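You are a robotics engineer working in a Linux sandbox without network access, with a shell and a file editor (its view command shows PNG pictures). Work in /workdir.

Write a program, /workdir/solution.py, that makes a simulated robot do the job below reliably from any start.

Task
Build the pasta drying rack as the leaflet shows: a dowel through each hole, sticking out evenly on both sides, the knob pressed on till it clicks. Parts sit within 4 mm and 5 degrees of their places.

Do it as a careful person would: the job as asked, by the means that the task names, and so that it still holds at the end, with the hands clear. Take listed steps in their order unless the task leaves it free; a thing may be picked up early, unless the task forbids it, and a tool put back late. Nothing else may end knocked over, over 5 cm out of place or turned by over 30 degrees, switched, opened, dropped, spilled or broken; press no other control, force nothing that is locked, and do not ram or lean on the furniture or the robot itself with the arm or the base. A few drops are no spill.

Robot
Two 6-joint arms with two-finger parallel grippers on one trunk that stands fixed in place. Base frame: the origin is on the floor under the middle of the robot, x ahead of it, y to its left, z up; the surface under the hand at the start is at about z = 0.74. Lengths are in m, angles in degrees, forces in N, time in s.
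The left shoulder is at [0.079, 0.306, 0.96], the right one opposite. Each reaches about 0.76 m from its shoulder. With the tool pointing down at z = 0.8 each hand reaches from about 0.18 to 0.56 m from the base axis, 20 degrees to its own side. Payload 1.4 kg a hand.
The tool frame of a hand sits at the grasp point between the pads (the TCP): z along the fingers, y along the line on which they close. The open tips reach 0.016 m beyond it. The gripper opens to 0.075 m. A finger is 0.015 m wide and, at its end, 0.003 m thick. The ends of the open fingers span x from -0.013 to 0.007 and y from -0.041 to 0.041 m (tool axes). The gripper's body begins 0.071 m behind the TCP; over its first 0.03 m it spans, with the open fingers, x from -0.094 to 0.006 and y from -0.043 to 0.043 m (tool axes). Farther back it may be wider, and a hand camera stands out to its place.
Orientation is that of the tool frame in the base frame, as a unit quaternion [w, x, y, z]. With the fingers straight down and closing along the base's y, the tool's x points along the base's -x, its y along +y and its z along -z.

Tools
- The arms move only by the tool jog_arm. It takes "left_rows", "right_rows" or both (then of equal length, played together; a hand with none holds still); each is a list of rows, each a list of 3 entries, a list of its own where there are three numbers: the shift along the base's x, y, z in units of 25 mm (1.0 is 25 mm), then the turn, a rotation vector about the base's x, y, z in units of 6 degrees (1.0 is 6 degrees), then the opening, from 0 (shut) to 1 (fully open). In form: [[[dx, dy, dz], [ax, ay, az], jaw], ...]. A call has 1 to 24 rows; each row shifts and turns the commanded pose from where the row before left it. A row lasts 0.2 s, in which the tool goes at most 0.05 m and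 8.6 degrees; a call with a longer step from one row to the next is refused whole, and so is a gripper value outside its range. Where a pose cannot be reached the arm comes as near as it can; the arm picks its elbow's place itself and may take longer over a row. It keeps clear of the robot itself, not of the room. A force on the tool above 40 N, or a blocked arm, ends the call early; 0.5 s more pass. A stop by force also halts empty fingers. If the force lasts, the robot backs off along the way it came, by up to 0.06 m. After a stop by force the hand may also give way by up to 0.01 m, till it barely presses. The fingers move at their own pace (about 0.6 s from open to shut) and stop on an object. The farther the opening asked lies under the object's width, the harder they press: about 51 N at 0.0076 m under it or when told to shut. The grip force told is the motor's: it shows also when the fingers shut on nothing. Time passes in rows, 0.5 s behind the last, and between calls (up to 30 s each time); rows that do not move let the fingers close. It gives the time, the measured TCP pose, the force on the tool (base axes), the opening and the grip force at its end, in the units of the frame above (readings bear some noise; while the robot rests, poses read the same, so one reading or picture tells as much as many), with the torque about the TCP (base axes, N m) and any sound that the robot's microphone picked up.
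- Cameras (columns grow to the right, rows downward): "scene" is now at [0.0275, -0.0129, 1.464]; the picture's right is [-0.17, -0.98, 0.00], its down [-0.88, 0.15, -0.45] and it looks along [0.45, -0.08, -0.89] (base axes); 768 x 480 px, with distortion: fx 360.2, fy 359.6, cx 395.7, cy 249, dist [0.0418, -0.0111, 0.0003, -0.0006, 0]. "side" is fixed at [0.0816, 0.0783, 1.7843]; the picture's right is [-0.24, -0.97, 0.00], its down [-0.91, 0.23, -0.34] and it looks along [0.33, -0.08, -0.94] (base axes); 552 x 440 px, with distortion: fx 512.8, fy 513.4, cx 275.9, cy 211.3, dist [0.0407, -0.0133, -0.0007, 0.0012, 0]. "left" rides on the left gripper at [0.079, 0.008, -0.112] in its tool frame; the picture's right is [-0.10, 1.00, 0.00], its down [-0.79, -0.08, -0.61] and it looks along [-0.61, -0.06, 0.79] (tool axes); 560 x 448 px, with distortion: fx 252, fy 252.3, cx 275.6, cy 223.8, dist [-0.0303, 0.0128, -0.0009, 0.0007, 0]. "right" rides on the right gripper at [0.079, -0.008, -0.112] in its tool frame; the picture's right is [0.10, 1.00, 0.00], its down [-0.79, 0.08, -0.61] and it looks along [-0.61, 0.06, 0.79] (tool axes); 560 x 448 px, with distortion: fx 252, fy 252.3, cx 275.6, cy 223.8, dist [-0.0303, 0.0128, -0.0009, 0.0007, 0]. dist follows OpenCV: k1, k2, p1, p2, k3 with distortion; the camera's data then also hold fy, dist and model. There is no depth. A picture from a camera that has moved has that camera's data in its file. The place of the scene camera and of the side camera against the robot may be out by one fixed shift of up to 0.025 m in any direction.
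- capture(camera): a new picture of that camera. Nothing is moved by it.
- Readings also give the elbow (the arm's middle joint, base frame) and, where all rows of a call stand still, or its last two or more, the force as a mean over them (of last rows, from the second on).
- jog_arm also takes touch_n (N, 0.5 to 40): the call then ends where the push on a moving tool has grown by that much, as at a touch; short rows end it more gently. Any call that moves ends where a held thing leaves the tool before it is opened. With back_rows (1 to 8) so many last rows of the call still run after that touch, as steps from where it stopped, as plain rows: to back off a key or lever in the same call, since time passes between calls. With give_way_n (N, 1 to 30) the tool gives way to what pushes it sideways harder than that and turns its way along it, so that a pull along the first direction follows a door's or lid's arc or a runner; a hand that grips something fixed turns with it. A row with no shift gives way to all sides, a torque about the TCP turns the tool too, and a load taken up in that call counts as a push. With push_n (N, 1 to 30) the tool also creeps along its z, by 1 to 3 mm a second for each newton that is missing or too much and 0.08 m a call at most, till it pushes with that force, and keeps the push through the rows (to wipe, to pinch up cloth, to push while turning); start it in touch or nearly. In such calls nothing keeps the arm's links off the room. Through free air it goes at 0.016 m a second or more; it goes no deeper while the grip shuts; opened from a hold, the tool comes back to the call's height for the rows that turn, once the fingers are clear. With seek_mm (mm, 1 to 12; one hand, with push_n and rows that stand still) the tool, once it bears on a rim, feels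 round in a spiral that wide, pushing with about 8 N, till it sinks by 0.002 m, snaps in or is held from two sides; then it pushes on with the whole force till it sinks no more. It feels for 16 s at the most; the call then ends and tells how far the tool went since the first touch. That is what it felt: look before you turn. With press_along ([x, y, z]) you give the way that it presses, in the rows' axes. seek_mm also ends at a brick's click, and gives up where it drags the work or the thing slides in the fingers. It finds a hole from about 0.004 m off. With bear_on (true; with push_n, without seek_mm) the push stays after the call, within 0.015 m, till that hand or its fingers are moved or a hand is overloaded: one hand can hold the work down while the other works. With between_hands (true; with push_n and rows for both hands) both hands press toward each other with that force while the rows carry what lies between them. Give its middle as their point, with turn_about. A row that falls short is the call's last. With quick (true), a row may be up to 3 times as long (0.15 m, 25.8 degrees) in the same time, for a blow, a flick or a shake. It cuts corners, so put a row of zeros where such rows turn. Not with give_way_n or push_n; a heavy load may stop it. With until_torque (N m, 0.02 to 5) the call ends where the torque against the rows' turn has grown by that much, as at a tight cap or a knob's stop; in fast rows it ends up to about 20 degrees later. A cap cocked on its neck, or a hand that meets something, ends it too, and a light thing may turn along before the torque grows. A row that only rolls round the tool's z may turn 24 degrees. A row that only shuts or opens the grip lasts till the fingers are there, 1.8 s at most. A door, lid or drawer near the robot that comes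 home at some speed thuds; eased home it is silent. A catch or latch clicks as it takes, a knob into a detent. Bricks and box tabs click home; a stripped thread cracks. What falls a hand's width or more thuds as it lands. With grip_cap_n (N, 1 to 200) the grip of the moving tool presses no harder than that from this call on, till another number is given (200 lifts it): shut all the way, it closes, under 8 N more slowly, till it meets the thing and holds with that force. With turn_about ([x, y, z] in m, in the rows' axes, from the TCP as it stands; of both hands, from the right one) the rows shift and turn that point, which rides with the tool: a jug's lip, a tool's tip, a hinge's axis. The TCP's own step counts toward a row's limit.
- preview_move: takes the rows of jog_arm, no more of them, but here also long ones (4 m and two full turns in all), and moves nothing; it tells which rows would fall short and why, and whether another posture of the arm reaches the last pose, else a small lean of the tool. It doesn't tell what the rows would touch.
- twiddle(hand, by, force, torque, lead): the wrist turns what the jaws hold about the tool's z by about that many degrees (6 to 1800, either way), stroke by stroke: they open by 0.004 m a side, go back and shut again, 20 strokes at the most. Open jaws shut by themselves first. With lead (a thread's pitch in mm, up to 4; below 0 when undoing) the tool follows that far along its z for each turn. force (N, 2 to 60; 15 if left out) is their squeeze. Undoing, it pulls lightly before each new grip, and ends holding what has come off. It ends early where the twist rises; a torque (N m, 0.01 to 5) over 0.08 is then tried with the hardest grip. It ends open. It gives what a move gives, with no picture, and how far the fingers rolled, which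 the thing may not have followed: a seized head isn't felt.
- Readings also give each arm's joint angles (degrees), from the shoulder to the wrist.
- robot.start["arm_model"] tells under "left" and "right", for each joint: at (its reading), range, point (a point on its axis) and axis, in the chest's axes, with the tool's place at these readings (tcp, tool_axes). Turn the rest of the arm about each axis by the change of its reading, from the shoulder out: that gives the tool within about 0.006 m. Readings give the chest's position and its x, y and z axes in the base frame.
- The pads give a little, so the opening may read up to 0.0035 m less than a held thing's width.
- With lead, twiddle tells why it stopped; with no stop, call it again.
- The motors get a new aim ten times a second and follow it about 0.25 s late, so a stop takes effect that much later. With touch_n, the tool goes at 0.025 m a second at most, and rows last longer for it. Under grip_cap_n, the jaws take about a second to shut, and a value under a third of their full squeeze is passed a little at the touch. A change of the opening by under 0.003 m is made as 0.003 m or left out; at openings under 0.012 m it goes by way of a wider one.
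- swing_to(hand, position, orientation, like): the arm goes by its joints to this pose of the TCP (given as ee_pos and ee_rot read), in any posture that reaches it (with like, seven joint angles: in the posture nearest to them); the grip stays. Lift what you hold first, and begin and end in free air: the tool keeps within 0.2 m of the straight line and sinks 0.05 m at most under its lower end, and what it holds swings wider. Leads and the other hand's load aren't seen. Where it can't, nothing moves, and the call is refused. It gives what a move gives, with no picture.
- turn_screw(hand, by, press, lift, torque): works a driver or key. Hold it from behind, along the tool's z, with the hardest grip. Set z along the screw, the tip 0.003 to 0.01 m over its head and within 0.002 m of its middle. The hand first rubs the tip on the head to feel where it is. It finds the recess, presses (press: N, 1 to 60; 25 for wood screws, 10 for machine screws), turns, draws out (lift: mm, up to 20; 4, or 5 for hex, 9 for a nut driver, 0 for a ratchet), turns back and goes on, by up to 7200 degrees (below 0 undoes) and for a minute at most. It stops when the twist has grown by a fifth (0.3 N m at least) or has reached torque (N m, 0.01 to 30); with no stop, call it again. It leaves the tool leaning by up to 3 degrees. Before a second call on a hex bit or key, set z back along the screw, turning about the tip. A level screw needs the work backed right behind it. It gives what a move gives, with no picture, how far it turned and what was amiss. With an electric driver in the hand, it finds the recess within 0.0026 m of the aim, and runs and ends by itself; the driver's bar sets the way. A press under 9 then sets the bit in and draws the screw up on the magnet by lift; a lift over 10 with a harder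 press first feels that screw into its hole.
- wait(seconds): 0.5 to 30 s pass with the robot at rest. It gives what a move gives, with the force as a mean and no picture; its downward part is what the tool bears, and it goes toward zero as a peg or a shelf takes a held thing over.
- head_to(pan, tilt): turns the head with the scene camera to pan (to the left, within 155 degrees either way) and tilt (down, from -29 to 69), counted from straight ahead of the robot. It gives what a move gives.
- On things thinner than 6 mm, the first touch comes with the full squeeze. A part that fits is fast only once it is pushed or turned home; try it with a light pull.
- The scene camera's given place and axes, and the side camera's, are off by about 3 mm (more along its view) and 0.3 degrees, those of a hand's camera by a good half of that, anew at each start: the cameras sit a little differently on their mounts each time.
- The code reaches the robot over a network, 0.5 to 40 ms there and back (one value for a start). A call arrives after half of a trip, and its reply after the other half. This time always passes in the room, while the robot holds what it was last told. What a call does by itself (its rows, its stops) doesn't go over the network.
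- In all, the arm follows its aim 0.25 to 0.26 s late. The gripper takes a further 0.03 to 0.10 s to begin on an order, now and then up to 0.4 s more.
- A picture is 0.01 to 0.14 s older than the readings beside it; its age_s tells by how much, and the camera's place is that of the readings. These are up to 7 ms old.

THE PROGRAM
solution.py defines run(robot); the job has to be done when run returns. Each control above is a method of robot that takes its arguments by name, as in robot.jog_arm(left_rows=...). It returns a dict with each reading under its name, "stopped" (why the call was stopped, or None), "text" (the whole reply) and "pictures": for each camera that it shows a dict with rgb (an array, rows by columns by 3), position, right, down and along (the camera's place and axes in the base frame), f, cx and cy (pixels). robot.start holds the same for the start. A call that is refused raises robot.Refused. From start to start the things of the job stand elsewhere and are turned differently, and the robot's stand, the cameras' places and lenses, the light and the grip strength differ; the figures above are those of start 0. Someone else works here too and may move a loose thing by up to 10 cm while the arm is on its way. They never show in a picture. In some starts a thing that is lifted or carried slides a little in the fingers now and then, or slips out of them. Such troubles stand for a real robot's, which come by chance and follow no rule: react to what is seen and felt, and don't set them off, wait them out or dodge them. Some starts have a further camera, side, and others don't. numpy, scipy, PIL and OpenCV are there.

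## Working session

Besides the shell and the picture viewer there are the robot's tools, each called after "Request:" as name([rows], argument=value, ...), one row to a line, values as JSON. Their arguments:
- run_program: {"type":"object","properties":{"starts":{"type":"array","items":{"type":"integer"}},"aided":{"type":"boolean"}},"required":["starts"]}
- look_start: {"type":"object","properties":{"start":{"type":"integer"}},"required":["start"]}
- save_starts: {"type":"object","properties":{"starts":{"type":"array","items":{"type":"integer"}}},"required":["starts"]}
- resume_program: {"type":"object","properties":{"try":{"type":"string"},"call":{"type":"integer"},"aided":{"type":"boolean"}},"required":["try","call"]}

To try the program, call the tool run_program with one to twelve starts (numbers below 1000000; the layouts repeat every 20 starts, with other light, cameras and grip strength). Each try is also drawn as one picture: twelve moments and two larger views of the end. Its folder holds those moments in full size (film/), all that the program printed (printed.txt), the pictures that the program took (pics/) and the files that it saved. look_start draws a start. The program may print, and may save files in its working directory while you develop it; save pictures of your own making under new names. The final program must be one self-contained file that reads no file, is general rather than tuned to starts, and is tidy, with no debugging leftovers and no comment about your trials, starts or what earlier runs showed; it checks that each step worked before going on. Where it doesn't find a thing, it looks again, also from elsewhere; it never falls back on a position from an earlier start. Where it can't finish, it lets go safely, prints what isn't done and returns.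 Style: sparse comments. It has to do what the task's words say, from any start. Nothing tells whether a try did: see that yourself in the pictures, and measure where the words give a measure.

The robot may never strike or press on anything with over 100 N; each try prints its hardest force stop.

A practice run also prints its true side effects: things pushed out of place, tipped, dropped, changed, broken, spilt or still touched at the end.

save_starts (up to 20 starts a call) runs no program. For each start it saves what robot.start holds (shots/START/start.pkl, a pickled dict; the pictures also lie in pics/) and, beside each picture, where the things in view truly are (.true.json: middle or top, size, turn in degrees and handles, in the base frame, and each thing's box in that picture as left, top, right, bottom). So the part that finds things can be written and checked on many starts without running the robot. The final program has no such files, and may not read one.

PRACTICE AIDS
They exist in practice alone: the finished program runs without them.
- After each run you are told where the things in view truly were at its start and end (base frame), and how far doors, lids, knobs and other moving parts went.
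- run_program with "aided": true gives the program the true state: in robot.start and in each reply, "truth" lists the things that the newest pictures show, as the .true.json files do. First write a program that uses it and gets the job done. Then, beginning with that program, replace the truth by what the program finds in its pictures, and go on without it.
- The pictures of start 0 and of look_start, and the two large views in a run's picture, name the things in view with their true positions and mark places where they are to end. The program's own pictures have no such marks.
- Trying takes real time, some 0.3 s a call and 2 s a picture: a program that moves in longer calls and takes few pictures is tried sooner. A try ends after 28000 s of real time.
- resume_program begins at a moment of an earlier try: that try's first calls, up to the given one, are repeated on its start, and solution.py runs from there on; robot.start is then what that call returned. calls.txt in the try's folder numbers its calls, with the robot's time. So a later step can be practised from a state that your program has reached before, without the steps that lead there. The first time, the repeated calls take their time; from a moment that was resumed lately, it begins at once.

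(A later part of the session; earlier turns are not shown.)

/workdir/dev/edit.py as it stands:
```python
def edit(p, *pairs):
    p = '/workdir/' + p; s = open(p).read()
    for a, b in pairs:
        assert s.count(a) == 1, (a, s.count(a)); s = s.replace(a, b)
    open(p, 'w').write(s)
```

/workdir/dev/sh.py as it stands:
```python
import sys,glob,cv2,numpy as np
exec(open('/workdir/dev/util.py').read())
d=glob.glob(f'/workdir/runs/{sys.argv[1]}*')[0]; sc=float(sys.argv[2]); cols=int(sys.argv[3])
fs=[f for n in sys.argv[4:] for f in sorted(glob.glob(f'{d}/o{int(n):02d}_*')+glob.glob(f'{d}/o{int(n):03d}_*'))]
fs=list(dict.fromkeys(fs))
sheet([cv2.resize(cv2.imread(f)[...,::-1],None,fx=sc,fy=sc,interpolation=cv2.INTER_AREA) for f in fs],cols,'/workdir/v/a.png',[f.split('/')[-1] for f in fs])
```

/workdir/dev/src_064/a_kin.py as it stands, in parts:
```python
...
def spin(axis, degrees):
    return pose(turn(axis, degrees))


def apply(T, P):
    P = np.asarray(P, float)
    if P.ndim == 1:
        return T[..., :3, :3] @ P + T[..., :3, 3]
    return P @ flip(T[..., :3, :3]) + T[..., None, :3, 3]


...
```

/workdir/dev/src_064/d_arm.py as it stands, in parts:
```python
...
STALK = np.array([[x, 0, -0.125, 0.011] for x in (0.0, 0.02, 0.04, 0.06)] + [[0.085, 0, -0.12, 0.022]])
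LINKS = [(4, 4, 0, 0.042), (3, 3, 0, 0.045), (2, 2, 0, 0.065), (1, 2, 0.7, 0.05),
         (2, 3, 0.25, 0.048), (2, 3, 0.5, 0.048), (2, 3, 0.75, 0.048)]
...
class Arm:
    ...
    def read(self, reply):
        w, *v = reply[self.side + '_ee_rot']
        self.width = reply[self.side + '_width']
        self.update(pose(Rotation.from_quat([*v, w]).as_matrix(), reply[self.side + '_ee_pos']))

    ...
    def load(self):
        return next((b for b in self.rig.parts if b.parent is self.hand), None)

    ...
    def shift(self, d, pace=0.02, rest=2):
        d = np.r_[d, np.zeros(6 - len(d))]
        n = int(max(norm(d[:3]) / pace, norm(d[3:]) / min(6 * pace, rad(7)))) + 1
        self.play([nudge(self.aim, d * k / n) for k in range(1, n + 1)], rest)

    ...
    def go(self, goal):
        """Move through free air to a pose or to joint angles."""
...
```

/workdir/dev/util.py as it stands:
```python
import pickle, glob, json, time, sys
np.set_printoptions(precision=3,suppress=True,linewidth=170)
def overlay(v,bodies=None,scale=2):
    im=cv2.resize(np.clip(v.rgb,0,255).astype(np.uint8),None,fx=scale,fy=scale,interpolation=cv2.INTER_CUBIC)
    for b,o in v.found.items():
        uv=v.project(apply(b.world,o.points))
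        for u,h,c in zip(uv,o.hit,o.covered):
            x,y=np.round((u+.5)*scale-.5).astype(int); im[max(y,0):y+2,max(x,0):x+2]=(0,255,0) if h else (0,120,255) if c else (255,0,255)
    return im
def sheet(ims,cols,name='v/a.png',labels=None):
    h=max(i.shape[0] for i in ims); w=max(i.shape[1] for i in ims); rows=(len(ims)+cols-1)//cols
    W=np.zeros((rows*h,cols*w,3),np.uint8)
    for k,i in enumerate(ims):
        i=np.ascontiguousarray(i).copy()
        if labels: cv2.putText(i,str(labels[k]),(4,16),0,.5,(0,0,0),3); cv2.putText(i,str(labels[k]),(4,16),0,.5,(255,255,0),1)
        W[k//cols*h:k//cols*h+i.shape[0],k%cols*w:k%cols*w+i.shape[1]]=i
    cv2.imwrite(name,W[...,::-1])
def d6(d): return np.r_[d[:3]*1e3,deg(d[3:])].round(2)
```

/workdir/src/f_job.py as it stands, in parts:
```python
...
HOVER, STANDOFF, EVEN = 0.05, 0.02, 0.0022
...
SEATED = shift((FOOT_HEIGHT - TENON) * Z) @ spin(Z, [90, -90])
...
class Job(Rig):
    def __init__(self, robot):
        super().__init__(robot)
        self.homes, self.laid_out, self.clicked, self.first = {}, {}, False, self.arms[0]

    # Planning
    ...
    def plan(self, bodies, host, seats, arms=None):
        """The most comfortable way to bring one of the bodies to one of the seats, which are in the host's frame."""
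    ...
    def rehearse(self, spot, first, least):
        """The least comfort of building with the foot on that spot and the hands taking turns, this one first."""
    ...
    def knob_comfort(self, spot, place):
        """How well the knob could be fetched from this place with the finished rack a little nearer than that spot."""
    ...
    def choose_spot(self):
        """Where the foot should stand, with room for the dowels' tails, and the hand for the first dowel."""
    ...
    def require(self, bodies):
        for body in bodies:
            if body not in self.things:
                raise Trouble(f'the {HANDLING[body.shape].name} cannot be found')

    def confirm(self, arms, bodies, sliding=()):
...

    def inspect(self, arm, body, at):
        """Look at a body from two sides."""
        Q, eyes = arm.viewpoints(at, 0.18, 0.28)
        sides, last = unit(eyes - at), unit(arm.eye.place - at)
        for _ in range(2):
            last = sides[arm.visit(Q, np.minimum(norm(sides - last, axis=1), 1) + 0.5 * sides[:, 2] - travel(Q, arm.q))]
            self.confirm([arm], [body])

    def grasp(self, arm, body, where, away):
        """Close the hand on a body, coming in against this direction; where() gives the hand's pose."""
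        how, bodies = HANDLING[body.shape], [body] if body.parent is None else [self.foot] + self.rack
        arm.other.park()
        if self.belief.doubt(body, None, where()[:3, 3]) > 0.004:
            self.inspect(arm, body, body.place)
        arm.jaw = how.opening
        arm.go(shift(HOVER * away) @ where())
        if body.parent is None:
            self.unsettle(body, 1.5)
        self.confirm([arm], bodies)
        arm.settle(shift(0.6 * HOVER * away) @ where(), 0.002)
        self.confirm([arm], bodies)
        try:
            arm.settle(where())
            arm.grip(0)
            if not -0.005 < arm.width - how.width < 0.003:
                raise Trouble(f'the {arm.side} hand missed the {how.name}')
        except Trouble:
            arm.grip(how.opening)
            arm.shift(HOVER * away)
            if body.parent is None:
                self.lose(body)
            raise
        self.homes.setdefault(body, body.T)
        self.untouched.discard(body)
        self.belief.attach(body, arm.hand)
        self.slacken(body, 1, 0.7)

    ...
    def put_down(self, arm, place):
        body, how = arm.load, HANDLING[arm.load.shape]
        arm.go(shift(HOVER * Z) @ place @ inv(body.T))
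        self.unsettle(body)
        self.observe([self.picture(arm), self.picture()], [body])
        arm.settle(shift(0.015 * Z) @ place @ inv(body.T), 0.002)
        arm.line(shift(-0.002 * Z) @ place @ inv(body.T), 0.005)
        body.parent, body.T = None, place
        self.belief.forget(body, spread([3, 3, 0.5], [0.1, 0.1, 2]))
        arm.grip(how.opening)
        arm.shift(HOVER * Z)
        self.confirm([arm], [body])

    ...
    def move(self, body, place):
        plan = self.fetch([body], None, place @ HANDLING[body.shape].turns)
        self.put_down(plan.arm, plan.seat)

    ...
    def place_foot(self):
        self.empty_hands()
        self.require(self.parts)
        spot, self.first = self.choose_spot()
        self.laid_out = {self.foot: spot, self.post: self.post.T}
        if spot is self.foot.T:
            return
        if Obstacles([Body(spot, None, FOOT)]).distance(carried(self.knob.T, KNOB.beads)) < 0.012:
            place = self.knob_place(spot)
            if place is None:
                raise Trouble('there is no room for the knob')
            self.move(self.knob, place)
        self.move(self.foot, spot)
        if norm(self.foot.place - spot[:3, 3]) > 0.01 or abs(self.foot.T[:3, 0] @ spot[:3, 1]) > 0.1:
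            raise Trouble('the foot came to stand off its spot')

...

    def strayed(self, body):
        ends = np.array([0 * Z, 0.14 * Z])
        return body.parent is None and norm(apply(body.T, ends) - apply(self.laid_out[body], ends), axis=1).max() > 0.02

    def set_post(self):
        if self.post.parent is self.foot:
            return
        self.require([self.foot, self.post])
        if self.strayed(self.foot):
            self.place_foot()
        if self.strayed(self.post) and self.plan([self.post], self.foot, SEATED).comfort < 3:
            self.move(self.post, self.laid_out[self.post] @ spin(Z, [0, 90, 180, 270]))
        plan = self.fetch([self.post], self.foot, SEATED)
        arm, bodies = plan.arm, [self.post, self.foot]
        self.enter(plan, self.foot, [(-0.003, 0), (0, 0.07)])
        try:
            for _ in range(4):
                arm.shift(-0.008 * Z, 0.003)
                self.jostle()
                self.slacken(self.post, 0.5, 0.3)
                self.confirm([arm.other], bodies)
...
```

```bash
cd /workdir; cat > /tmp/e.py <<'EOF'
exec(open('dev/edit.py').read())
edit('src/f_job.py',
("""        self.homes, self.laid_out, self.clicked, self.first = {}, {}, False, self.arms[0]
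""", """        self.homes, self.spot, self.first, self.clicked = {}, None, self.arms[0], False
"""),
("""        self.laid_out = {self.foot: spot, self.post: self.post.T}
""", """        self.spot = spot[:3, 3]
"""),
("""        self.require([self.foot, self.post])
        if self.strayed(self.foot):
            self.place_foot()
        if self.strayed(self.post) and self.plan([self.post], self.foot, SEATED).comfort < 3:
            self.move(self.post, self.laid_out[self.post] @ spin(Z, [0, 90, 180, 270]))
""", """        if norm(self.foot.place - self.spot) > 0.02 or self.plan([self.post], self.foot, SEATED).comfort <= 0:
            self.place_foot()
"""),
("""    def strayed(self, body):
        ends = np.array([0 * Z, 0.14 * Z])
        return body.parent is None and norm(apply(body.T, ends) - apply(self.laid_out[body], ends), axis=1).max() > 0.02

""", ""),
("        if norm(self.foot.place - spot[:3, 3]) > 0.01 or", "        if norm(self.foot.place - self.spot) > 0.01 or"),
("""    def inspect(self, arm, body, at):
""", """    def mind_foot(self, arm, body):
        \"\"\"Before going down to the table for another part, see that the loose foot hasn't been moved into the way.\"\"\"
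        if body is not self.foot and self.foot in self.things and self.foot.parent is None and not self.rack:
            self.confirm([arm, None], [self.foot])

    def inspect(self, arm, body, at):
"""),
("""        arm.go(shift(HOVER * away) @ where())
""", """        arm.go(shift(HOVER * away) @ where())
        self.mind_foot(arm, body)
"""),
("""        arm.go(shift(HOVER * Z) @ place @ inv(body.T))
""", """        arm.go(shift(HOVER * Z) @ place @ inv(body.T))
        self.mind_foot(arm, body)
"""))
edit('src/d_arm.py', ("LINKS = [(4, 4, 0, 0.042)", "LINKS = [(4, 4, 0, 0.055)"))
EOF
python /tmp/e.py; cat > dev/an60.py <<'EOF'
exec(open('/workdir/dev/ck.py').read())
import sys
for run in sys.argv[1:]:
    out = []
    for r in (0.042, 0.055):
        LINKS[0] = (4, 4, 0, r)
        job = load(run, 5); spot, first = job.choose_spot()
        out.append('%s %d %s %.0f k%.0f' % (spot[:2, 3].round(3), deg(np.arctan2(*spot[1::-1, 0])), first.side, job.rehearse(spot, first, -99), job.knob_comfort(spot, job.knob.T)))
    print(run, ' | '.join(out), flush=True)
EOF
(timeout 560 python dev/an60.py 066_start102 054_start24 066_start105 059_start25 059_start27 054_start39 066_start114 054_start20 054_start21 059_start23 > /tmp/o1 &  timeout 560 python dev/an60.py 059_start26 066_start108 066_start109 066_start110 066_start111 064_start72 066_start113 064_start75 064_start76 066_start117 066_start118 > /tmp/o2; wait); cat /tmp/o1 /tmp/o2
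```

```text
066_start102 [ 0.29 -0.18] 135 right 7 k-99 | [ 0.29 -0.18] 135 right 7 k-99
054_start24 [ 0.33 -0.02] 45 left 15 k-99 | [ 0.33 -0.02] 45 left 15 k-99
066_start105 [ 0.29 -0.11] 45 left 13 k-99 | [ 0.29 -0.11] 45 left 13 k-99
059_start25 [ 0.29 -0.12] 45 left 13 k-99 | [ 0.29 -0.12] 45 left 13 k-99
059_start27 [ 0.3  -0.02] 45 left 16 k16 | [ 0.3  -0.02] 45 left 16 k16
054_start39 [ 0.31 -0.08] 45 left 11 k-99 | [ 0.31 -0.08] 45 left 11 k-99
066_start114 [ 0.3  -0.08] 45 left 15 k-99 | [ 0.3  -0.08] 45 left 15 k-99
054_start20 [ 0.43 -0.15] 45 left 16 k17 | [ 0.43 -0.15] 45 left 16 k17
054_start21 [ 0.35 -0.1 ] 45 left 20 k-99 | [ 0.35 -0.1 ] 45 left 20 k-99
059_start23 [ 0.32 -0.07] 45 left 15 k-99 | [ 0.32 -0.07] 45 left 15 k-99
059_start26 [ 0.34 -0.12] 45 left 20 k-99 | [ 0.34 -0.12] 45 left 20 k-99
066_start108 [ 0.39 -0.03] 45 left 19 k-99 | [ 0.39 -0.03] 45 left 19 k-99
066_start109 [ 0.56 -0.05] 53 right 16 k8 | [ 0.56 -0.05] 53 right 16 k8
066_start110 [ 0.46 -0.1 ] 45 left 17 k-99 | [ 0.46 -0.1 ] 45 left 17 k-99
066_start111 [ 0.35 -0.16] 45 left 19 k-99 | [ 0.35 -0.16] 45 left 19 k-99
064_start72 [0.42 0.03] 45 left 17 k-99 | [0.42 0.03] 45 left 17 k-99
066_start113 [ 0.4  -0.02] 45 left 11 k-99 | [ 0.4  -0.02] 45 left 11 k-99
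064_start75 [ 0.42 -0.04] 45 left 19 k-99 | [ 0.42 -0.04] 45 left 19 k-99
064_start76 [ 0.33 -0.13] 45 left 18 k-99 | [ 0.33 -0.13] 45 left 18 k-99
066_start117 [ 0.48 -0.05] 45 right 16 k18 | [ 0.48 -0.05] 45 right 16 k18
066_start118 [ 0.46 -0.02] 45 left 18 k8 | [ 0.46 -0.02] 45 left 18 k8
```

```bash
cd /workdir; python dev/sh.py 066_start102 0.9 2 10 11 15 16
```

```text
(no output)
```

View /workdir/v/a.png

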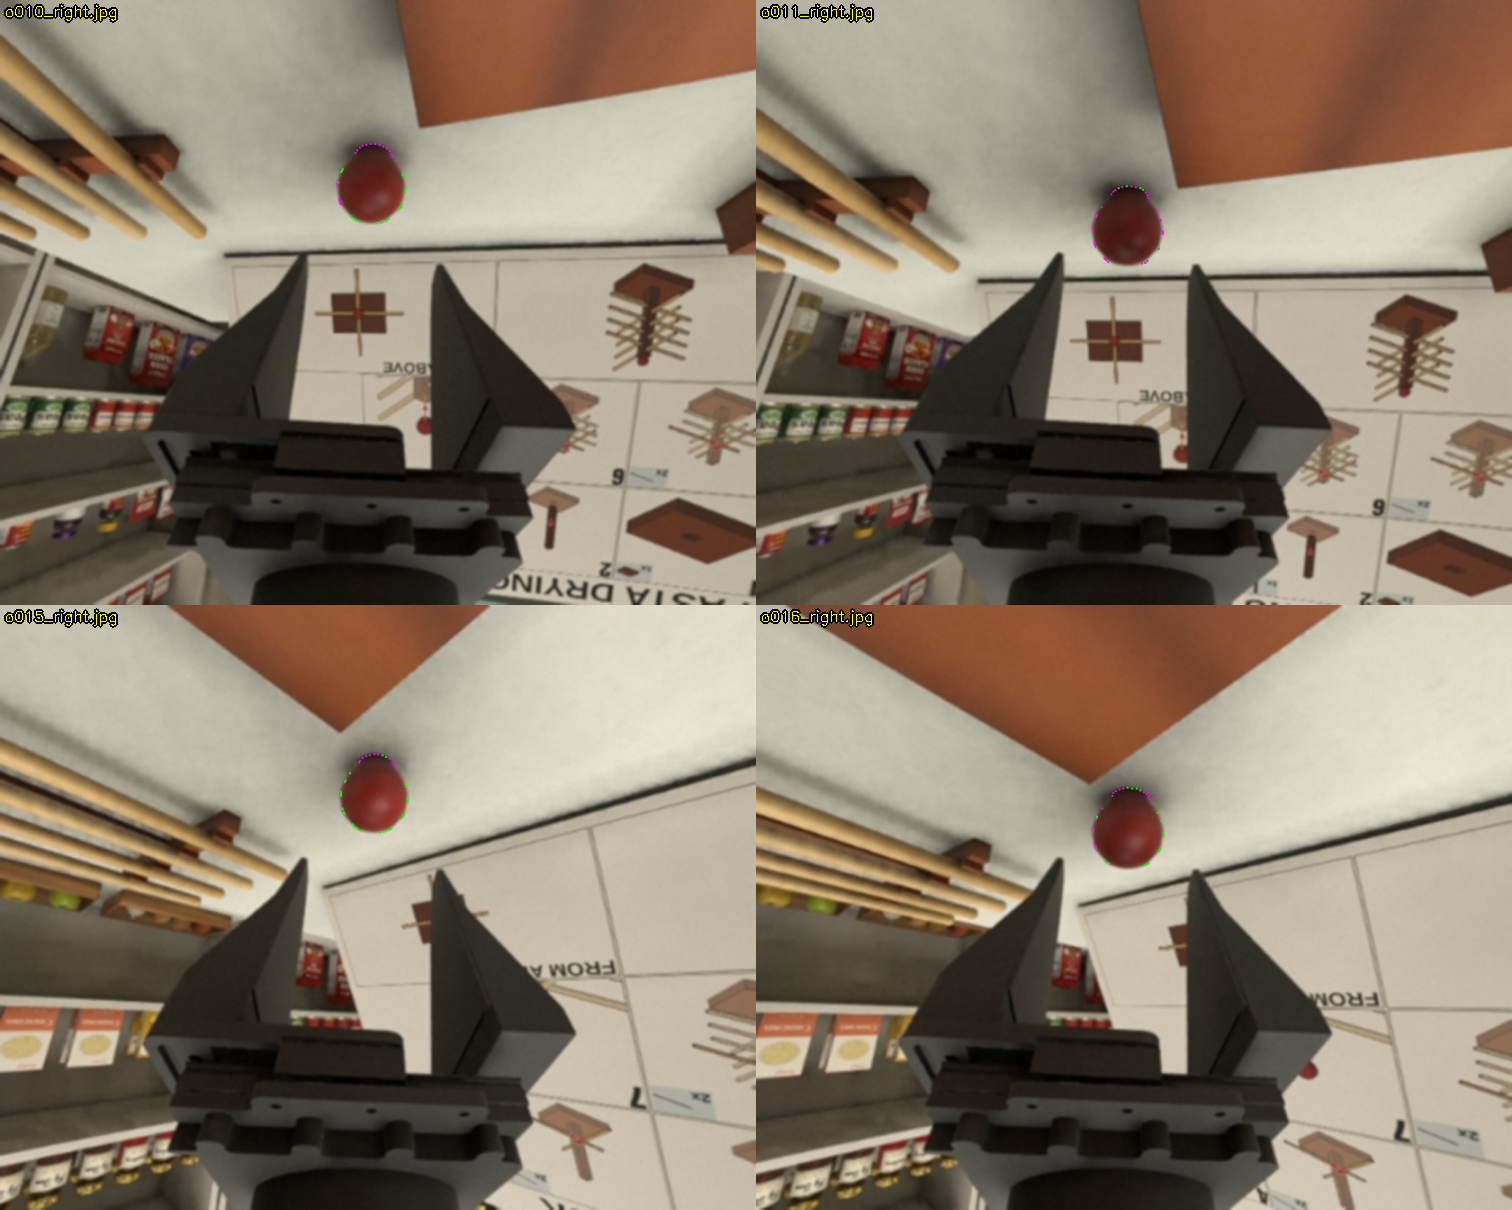

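```bash
cd /workdir; grep -n "RED" src/b_vision.py; sed -n '/^def ramp/,/^class Belief/p' src/b_vision.py | sed -n '1,175p'
```

```text
11:WOOD, PALE, RED, DARK, LIGHT = range(5)
85:            rows = ring(centre, unit(eye - centre), radius, RED, radius, n=56)
130:    base = ring(-KNOB_RADIUS * Z, -Z, KNOB_PROFILE[0, 0], RED, 0.02, n=28)
def ramp(v, lo, hi):
    return np.clip((v - lo) / (hi - lo), 0, 1)


def camera_pose(pic):
    return frame(pic['right'], pic['down'], pic['along'], pic['position'])


def sight(eye, P, beads):
    """By how much the lines from the eye to the points miss the spheres."""
    eye = eye[..., None, :]
    d, c = P - eye, beads[..., :3] - eye
    along, length = d @ flip(c), (d * d).sum(-1)[..., None]
    t = np.clip(along / length, 0, 1)
    miss = np.sqrt(np.maximum((c * c).sum(-1)[..., None, :] - 2 * t * along + t * t * length, 0))
    return (miss - beads[..., None, :, 3]).min(-1)


class Body:
    """A pose in its parent's frame."""

    def __init__(self, T, parent=None, shape=None):
        self.T, self.parent, self.shape, self.basis = T, parent, shape, np.eye(6)

    @property
    def world(self):
        return self.T if self.parent is None else self.parent.world @ self.T

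    @property
    def place(self):
        return self.world[:3, 3]

    def rides_on(self, other):
        return self.parent is not None and (self.parent is other or self.parent.rides_on(other))

    def step(self, d):
        self.T = nudge(self.T, d)


class Flange(Body):
    """The end of an arm; what is unknown about it are the offsets of the joints' readings."""

    def __init__(self, chain):
        super().__init__(np.eye(4))
        self.chain, self.q, self.offsets = chain, chain.q0, np.zeros(6)

    def step(self, d):
        self.offsets = self.offsets + d
        self.T, self.basis = self.chain.forward(self.q + self.offsets)[0], self.chain.jacobian(self.q + self.offsets)


class View:
    """A picture, its colour classes and the body that stands for its camera."""

    def __init__(self, pic, eye, beads, gain=1.0):
        self.eye, self.beads = eye, beads
        self.f, self.c = np.array([pic['f'], pic.get('fy', pic['f'])]), np.array([pic['cx'], pic['cy']])
        self.dist = np.array(pic.get('dist', np.zeros(5)), float)
        self.rgb = cv2.GaussianBlur((np.asarray(pic['rgb'])[..., :3] * gain).astype(np.float32), (0, 0), 0.7)
        self.size = np.array(self.rgb.shape[1::-1])
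        log = np.log(self.rgb + 4)
        a, b = log[..., 0] - log[..., 1], log[..., 1] - log[..., 2]
        warm, top = a - 0.45 * b, self.rgb.max(2)
        red = ramp(a - 1.2 * b, 0.22, 0.38)
        wood = ramp(warm, 0.07, 0.14) * (1 - ramp(a - 1.2 * b, 0.3, 0.45))
        pale = ramp(b, 0.12, 0.2) * (1 - ramp(warm, 0.07, 0.14)) * ramp(top, 45, 70) * ramp(a, -0.04, -0.01)
        dark = (1 - ramp(top, 95, 120)) * (1 - ramp(a + b, 0.22, 0.32))
        light = ramp(top, 90, 120) * (1 - ramp(abs(a - 0.02) + abs(b - 0.07), 0.11, 0.19))
        self.log, self.kinds = log, np.dstack([wood, pale, red, dark, light]).astype(np.float32)

    def project(self, P):
        C = apply(inv(self.eye.world), P)
        z = np.maximum(C[..., 2], 1e-3)
        x, y = C[..., 0] / z, C[..., 1] / z
        k1, k2, p1, p2, k3 = self.dist
        r2 = np.minimum(x * x + y * y, 2.5)
        s = 1 + r2 * (k1 + r2 * (k2 + r2 * k3))
        return np.stack([x * s + 2 * p1 * x * y + p2 * (r2 + 2 * x * x),
                         y * s + p1 * (r2 + 2 * y * y) + 2 * p2 * x * y], -1) * self.f + self.c

    def rays(self, uv):
        K = np.array([[self.f[0], 0, self.c[0]], [0, self.f[1], self.c[1]], [0, 0, 1]])
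        n = cv2.undistortPoints(np.array(uv, float).reshape(-1, 1, 2), K, self.dist)[:, 0]
        return unit(np.c_[n, np.ones(len(n))] @ self.eye.world[:3, :3].T)

    def sees(self, P, margin=-0.004):
        return sight(self.eye.place, P, self.beads) > margin

    def blocked(self, P, other, behind=False):
        """Whether the other body hides the points, or, if asked, stands behind them in the picture."""
        eye, back = self.eye.place, inv(other.world)
        margin = 0.0008 + 1.2 * norm(other.place - eye) / self.f[0]
        return other.shape.hides(apply(back, eye), apply(back, P + 3 * behind * (P - eye)), margin)

    def within(self, uv, border=0):
        return ((uv >= border) & (uv <= self.size - 1 - border)).all(-1)

    @staticmethod
    def sample(image, uv, mode=cv2.INTER_LINEAR):
        return cv2.remap(image, uv.astype(np.float32), None, mode, borderMode=cv2.BORDER_REPLICATE)


class Outline:
    """The edge samples of one body that a view should show."""

    def __init__(self, view, body, others, border=4):
        self.view, self.body = view, body
        eye, T = view.eye.world[:3, 3], body.world
        rows = body.shape.edges(apply(inv(T), eye), view.f[0])
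        P = apply(T, rows[:, :3])
        keep = view.within(view.project(P), border) & ((P - eye) @ view.eye.world[:3, 2] > 0.03) & (P[:, 2] > TABLE - 0.02)
        rows, P = rows[keep], P[keep]
        keep = view.sees(P) & ~body.shape.hides(apply(inv(T), eye), rows[:, :3], -0.0012)
        for other in others:
            if other is not body:
                keep &= ~view.blocked(P, other, other.shape is body.shape)
        rows, P = rows[keep], P[keep]
        self.points, self.colour, self.weight = rows[:, :3], rows[:, 12].astype(int), rows[:, 14]
        self.uv = view.project(P)
        along = unit(view.project(P + 1e-4 * rows[:, 3:6] @ T[:3, :3].T) - self.uv)
        out = view.project(P + 1e-4 * rows[:, 6:9] @ T[:3, :3].T) - self.uv
        n = along[:, ::-1] * [1, -1]
        self.normal = n * np.where((n * out).sum(1) < 0, -1, 1)[:, None]
        self.depth = rows[:, 13] * view.f[0] / norm(P - eye, axis=1)

    def derive(self):
        """Pixels of the samples, and their derivatives by a nudge of the body."""
        T = self.body.world
        P = apply(T, self.points)
        uv = self.view.project(P)
        D = np.stack([self.view.project(P + 1e-5 * e) - uv for e in (X, Y, Z)], -1) / 1e-5
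        return uv, np.concatenate([D, np.cross((P - T[:3, 3])[:, None], D)], 2)

    def measure(self, reach):
        """Seek each sample's edge along its normal, as far as its reach."""
        view, rows, self.reach = self.view, np.arange(len(self.uv)), reach
        s = np.arange(-np.ceil(reach.max()) - 3, np.ceil(reach.max()) + 3.01, 0.5)
        at = self.uv[:, None] + self.normal[:, None] * s[:, None]
        rgb, kinds = view.sample(view.rgb, at, cv2.INTER_CUBIC), view.sample(view.kinds, at)
        light = 255 * (np.maximum(rgb, 0) / 255) ** 1.5
        slope = norm(light[:, 5:-3] - light[:, 3:-5], axis=2)
        step = norm(np.log(np.maximum(rgb[:, 6:-2], 0) + 12) - np.log(np.maximum(rgb[:, 2:-6], 0) + 12), axis=2)
        own = kinds[rows, :, self.colour]
        inside = np.maximum(own[:, :-8], own[:, 1:-7])
        plain = 1 - 0.5 * (self.colour == PALE)[:, None] * own[:, 8:] * (step < 0.45)
        s = s[4:-4]
        peak = np.zeros(slope.shape, bool)
        peak[:, 1:-1] = (slope[:, 1:-1] >= slope[:, :-2]) & (slope[:, 1:-1] > slope[:, 2:])
        peak &= abs(s) <= reach[:, None] + 0.5
        k = np.argmax(peak * np.sqrt(np.minimum(step, 0.6)) * inside * plain * np.exp(-0.5 * (s / reach[:, None]) ** 2), 1)
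        k = np.clip(k, 1, len(s) - 2)
        a, b, c = (slope[rows, k + d] for d in (-1, 0, 1))
        offset = s[k] + 0.25 * np.clip((a - c) / (a - 2 * b + c - 1e-9), -2, 2)
        self.seen = self.uv + self.normal * offset[:, None]
        self.good = peak[rows, k] & (inside[rows, k] > 0.4) & (step[rows, k] > 0.07)
        self.trust = self.weight * self.good * ramp(step[rows, k], 0.03, 0.2) * plain[rows, k]
        self.polarity = np.clip((rgb[rows, k + 8] - rgb[rows, k]).mean(1) / 100, -1, 1)
        self.covered = kinds[:, len(s) // 2, DARK] > 0.5
        self.covered &= ~self.good

    def equations(self):
        """Normal equations for a nudge of the body. Blur and shading shift and widen an outline as a whole."""
        uv, J = self.derive()
        A = np.c_[np.einsum('ij,ijk->ik', self.normal, J), self.polarity, self.normal, np.ones(len(uv))]
        miss = ((self.seen - uv) * self.normal).sum(1)
        w = (self.trust / 0.45) ** 2 / (1 + (miss / (0.3 * self.reach)) ** 2) ** 1.5
        H, g = A.T @ (A * w[:, None]), A.T @ (w * miss)
        K = inv(H[6:, 6:] + np.diag(np.array([0.2, 0.12, 0.12, self.body.shape.swell]) ** -2))
        self.hit = self.good & (abs(miss - A[:, 6:] @ K @ g[6:]) < 0.9)
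        return H[:6, :6] - H[:6, 6:] @ K @ H[6:, :6], g[:6] - H[:6, 6:] @ K @ g[6:]


class Belief:
```

```bash
cd /workdir; cat dev/rec.py; sed -n '/^class Belief/,$p' src/b_vision.py | sed -n '/def fit/,/^def /p' | head -60; ls runs/066_start102/pics | head -3;  ls runs/059_start14/pics | wc -l
```

```text
exec(open('/workdir/dev/an23.py').read().split("if __name__")[0])
import os
SHAPE = dict(f=FOOT, p=POST, k=KNOB, d=DOWEL)
def records(run): return pickle.load(open(f'/workdir/runs/{run}/rec.pkl', 'rb'))
import functools
@functools.lru_cache(None)
def files(run):
    fs = sorted((f for f in glob.glob(f'/workdir/runs/{run}/pics/*.png') if '/000_' not in f), key=lambda f: int(f.split('/')[-1].split('_')[0]))
    calls = [int(l.split()[0]) for l in open(f'/workdir/runs/{run}/calls.txt') if 'capture' in l]
    assert len(fs) == len(calls), (len(fs), len(calls))
    return dict(zip(calls, fs))
def views_of(run, r):
    out = []
    for call, name, n, eye, beads, gain, truth in r['views']:
        f = files(run)[call]; assert name in f
        v = View(loadpic(f), Body(eye), beads.astype(float), gain); v.n, v.name, v.truth = n, name, truth; out.append(v)
    return out
def things_of(r): return {k: Body(T, None, SHAPE[k[0]]) for k, (T, _) in r['things'].items()}
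def rec_at(run, n): return [r for r in records(run) if any(v[2] == n for v in r['views'])][-1]
def crop(v, lo, hi, sc, bodies=(), kinds=False):
    im = v.kinds[..., [WOOD, PALE, DARK]] * 255 if kinds else v.rgb
    im = cv2.resize(np.clip(im, 0, 255).astype(np.uint8)[lo[1]:hi[1], lo[0]:hi[0]], None, fx=sc, fy=sc, interpolation=cv2.INTER_NEAREST)
    for b in bodies:
        o = Outline(v, b, [])
        for u in o.uv: cv2.circle(im, tuple(np.round((u - lo + .5) * sc).astype(int).tolist()), 1, (0, 0, 255) if not kinds else (255, 255, 255), -1)
    return im
def overlay(v, scale=1.5):
    im = cv2.resize(np.clip(v.rgb, 0, 255).astype(np.uint8), None, fx=scale, fy=scale, interpolation=cv2.INTER_CUBIC)
    for b, o in v.found.items():
        uv = v.project(apply(b.world, o.points))
        for u, h, c in zip(uv, o.hit, o.covered):
            x, y = np.round((u + .5) * scale - .5).astype(int); im[max(y, 0):y + 2, max(x, 0):x + 2] = (0, 255, 0) if h else (0, 120, 255) if c else (255, 0, 255)
    return im
def refit(vs, th, keys, mm=0.3, dg=0.1):
    B = Belief()
    for k in keys: B.forget(th[k], spread(mm, dg))
    B.fit(vs, [th[k] for k in keys], list(th.values()))
    return {k: np.round(support(vs, th[k])).tolist() for k in keys}

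def support(views, body):
    outlines = [v.found[body] for v in views if body in getattr(v, 'found', {})]
    return sum(o.weight @ o.hit for o in outlines), sum(o.weight @ ~o.covered for o in outlines)
_measure, _fit = Outline.measure, Belief.fit
def _m(self, reach): _measure(self, reach); self.view.found[self.body] = self
def _f(self, views, *a, **k):
    for v in views: v.found = {}
    return _fit(self, views, *a, **k)
Outline.measure, Belief.fit = _m, _f
    def fit(self, views, bodies, others, reaches=(4, 3, 2, 1.5, 1.5)):
        """Take in what the views show of the bodies, which the others may hide; gives samples on edges and in sight."""
        L, others = self.root(), list(bodies) + [b for b in others if b not in bodies]
        n, z, free = len(L), np.zeros(len(L)), np.eye(len(L))
        for view in views:
            d = free @ self.search(view, bodies, others, L @ free)
            self.step(L @ d)
            z += d
            H = np.linalg.inv(free @ free.T)
            for o in (Outline(view, b, others) for b in bodies):
                A = np.einsum('ij,ijk->ik', o.normal, o.derive()[1]) @ self.between(o.body, view.eye) @ L
                H += A.T @ A / (0.1 * len(A) + 1)
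            free = np.linalg.cholesky(np.linalg.inv(H))
        doubt = free @ free.T
        for reach in reaches:
            outlines = [o for o in (Outline(v, b, others) for v in views for b in bodies) if len(o.uv) > 3]
            for o in outlines:
                A = np.einsum('ij,ijk->ik', o.normal, o.derive()[1]) @ self.between(o.body, o.view.eye) @ L
                o.measure(np.clip(3 * np.sqrt(((A @ doubt) * A).sum(1)), reach, 10))
            for _ in range(2):
                H, g = np.eye(n), -z
                for o in outlines:
                    info, pull = o.equations()
                    B = self.between(o.body, o.view.eye) @ L
                    H, g = H + B.T @ info @ B, g + B.T @ pull
                d = np.linalg.solve(H, g)
                self.step(L @ d)
                z += d
            doubt = inv(H)
        self.C = L @ doubt @ L.T
        return {b: sum((o.weight @ np.c_[o.hit, ~o.covered] for o in outlines if o.body is b), np.zeros(2)) for b in bodies}


def overshoot(views, body, others):
000_left.json
000_left.png
000_right.json
642
```

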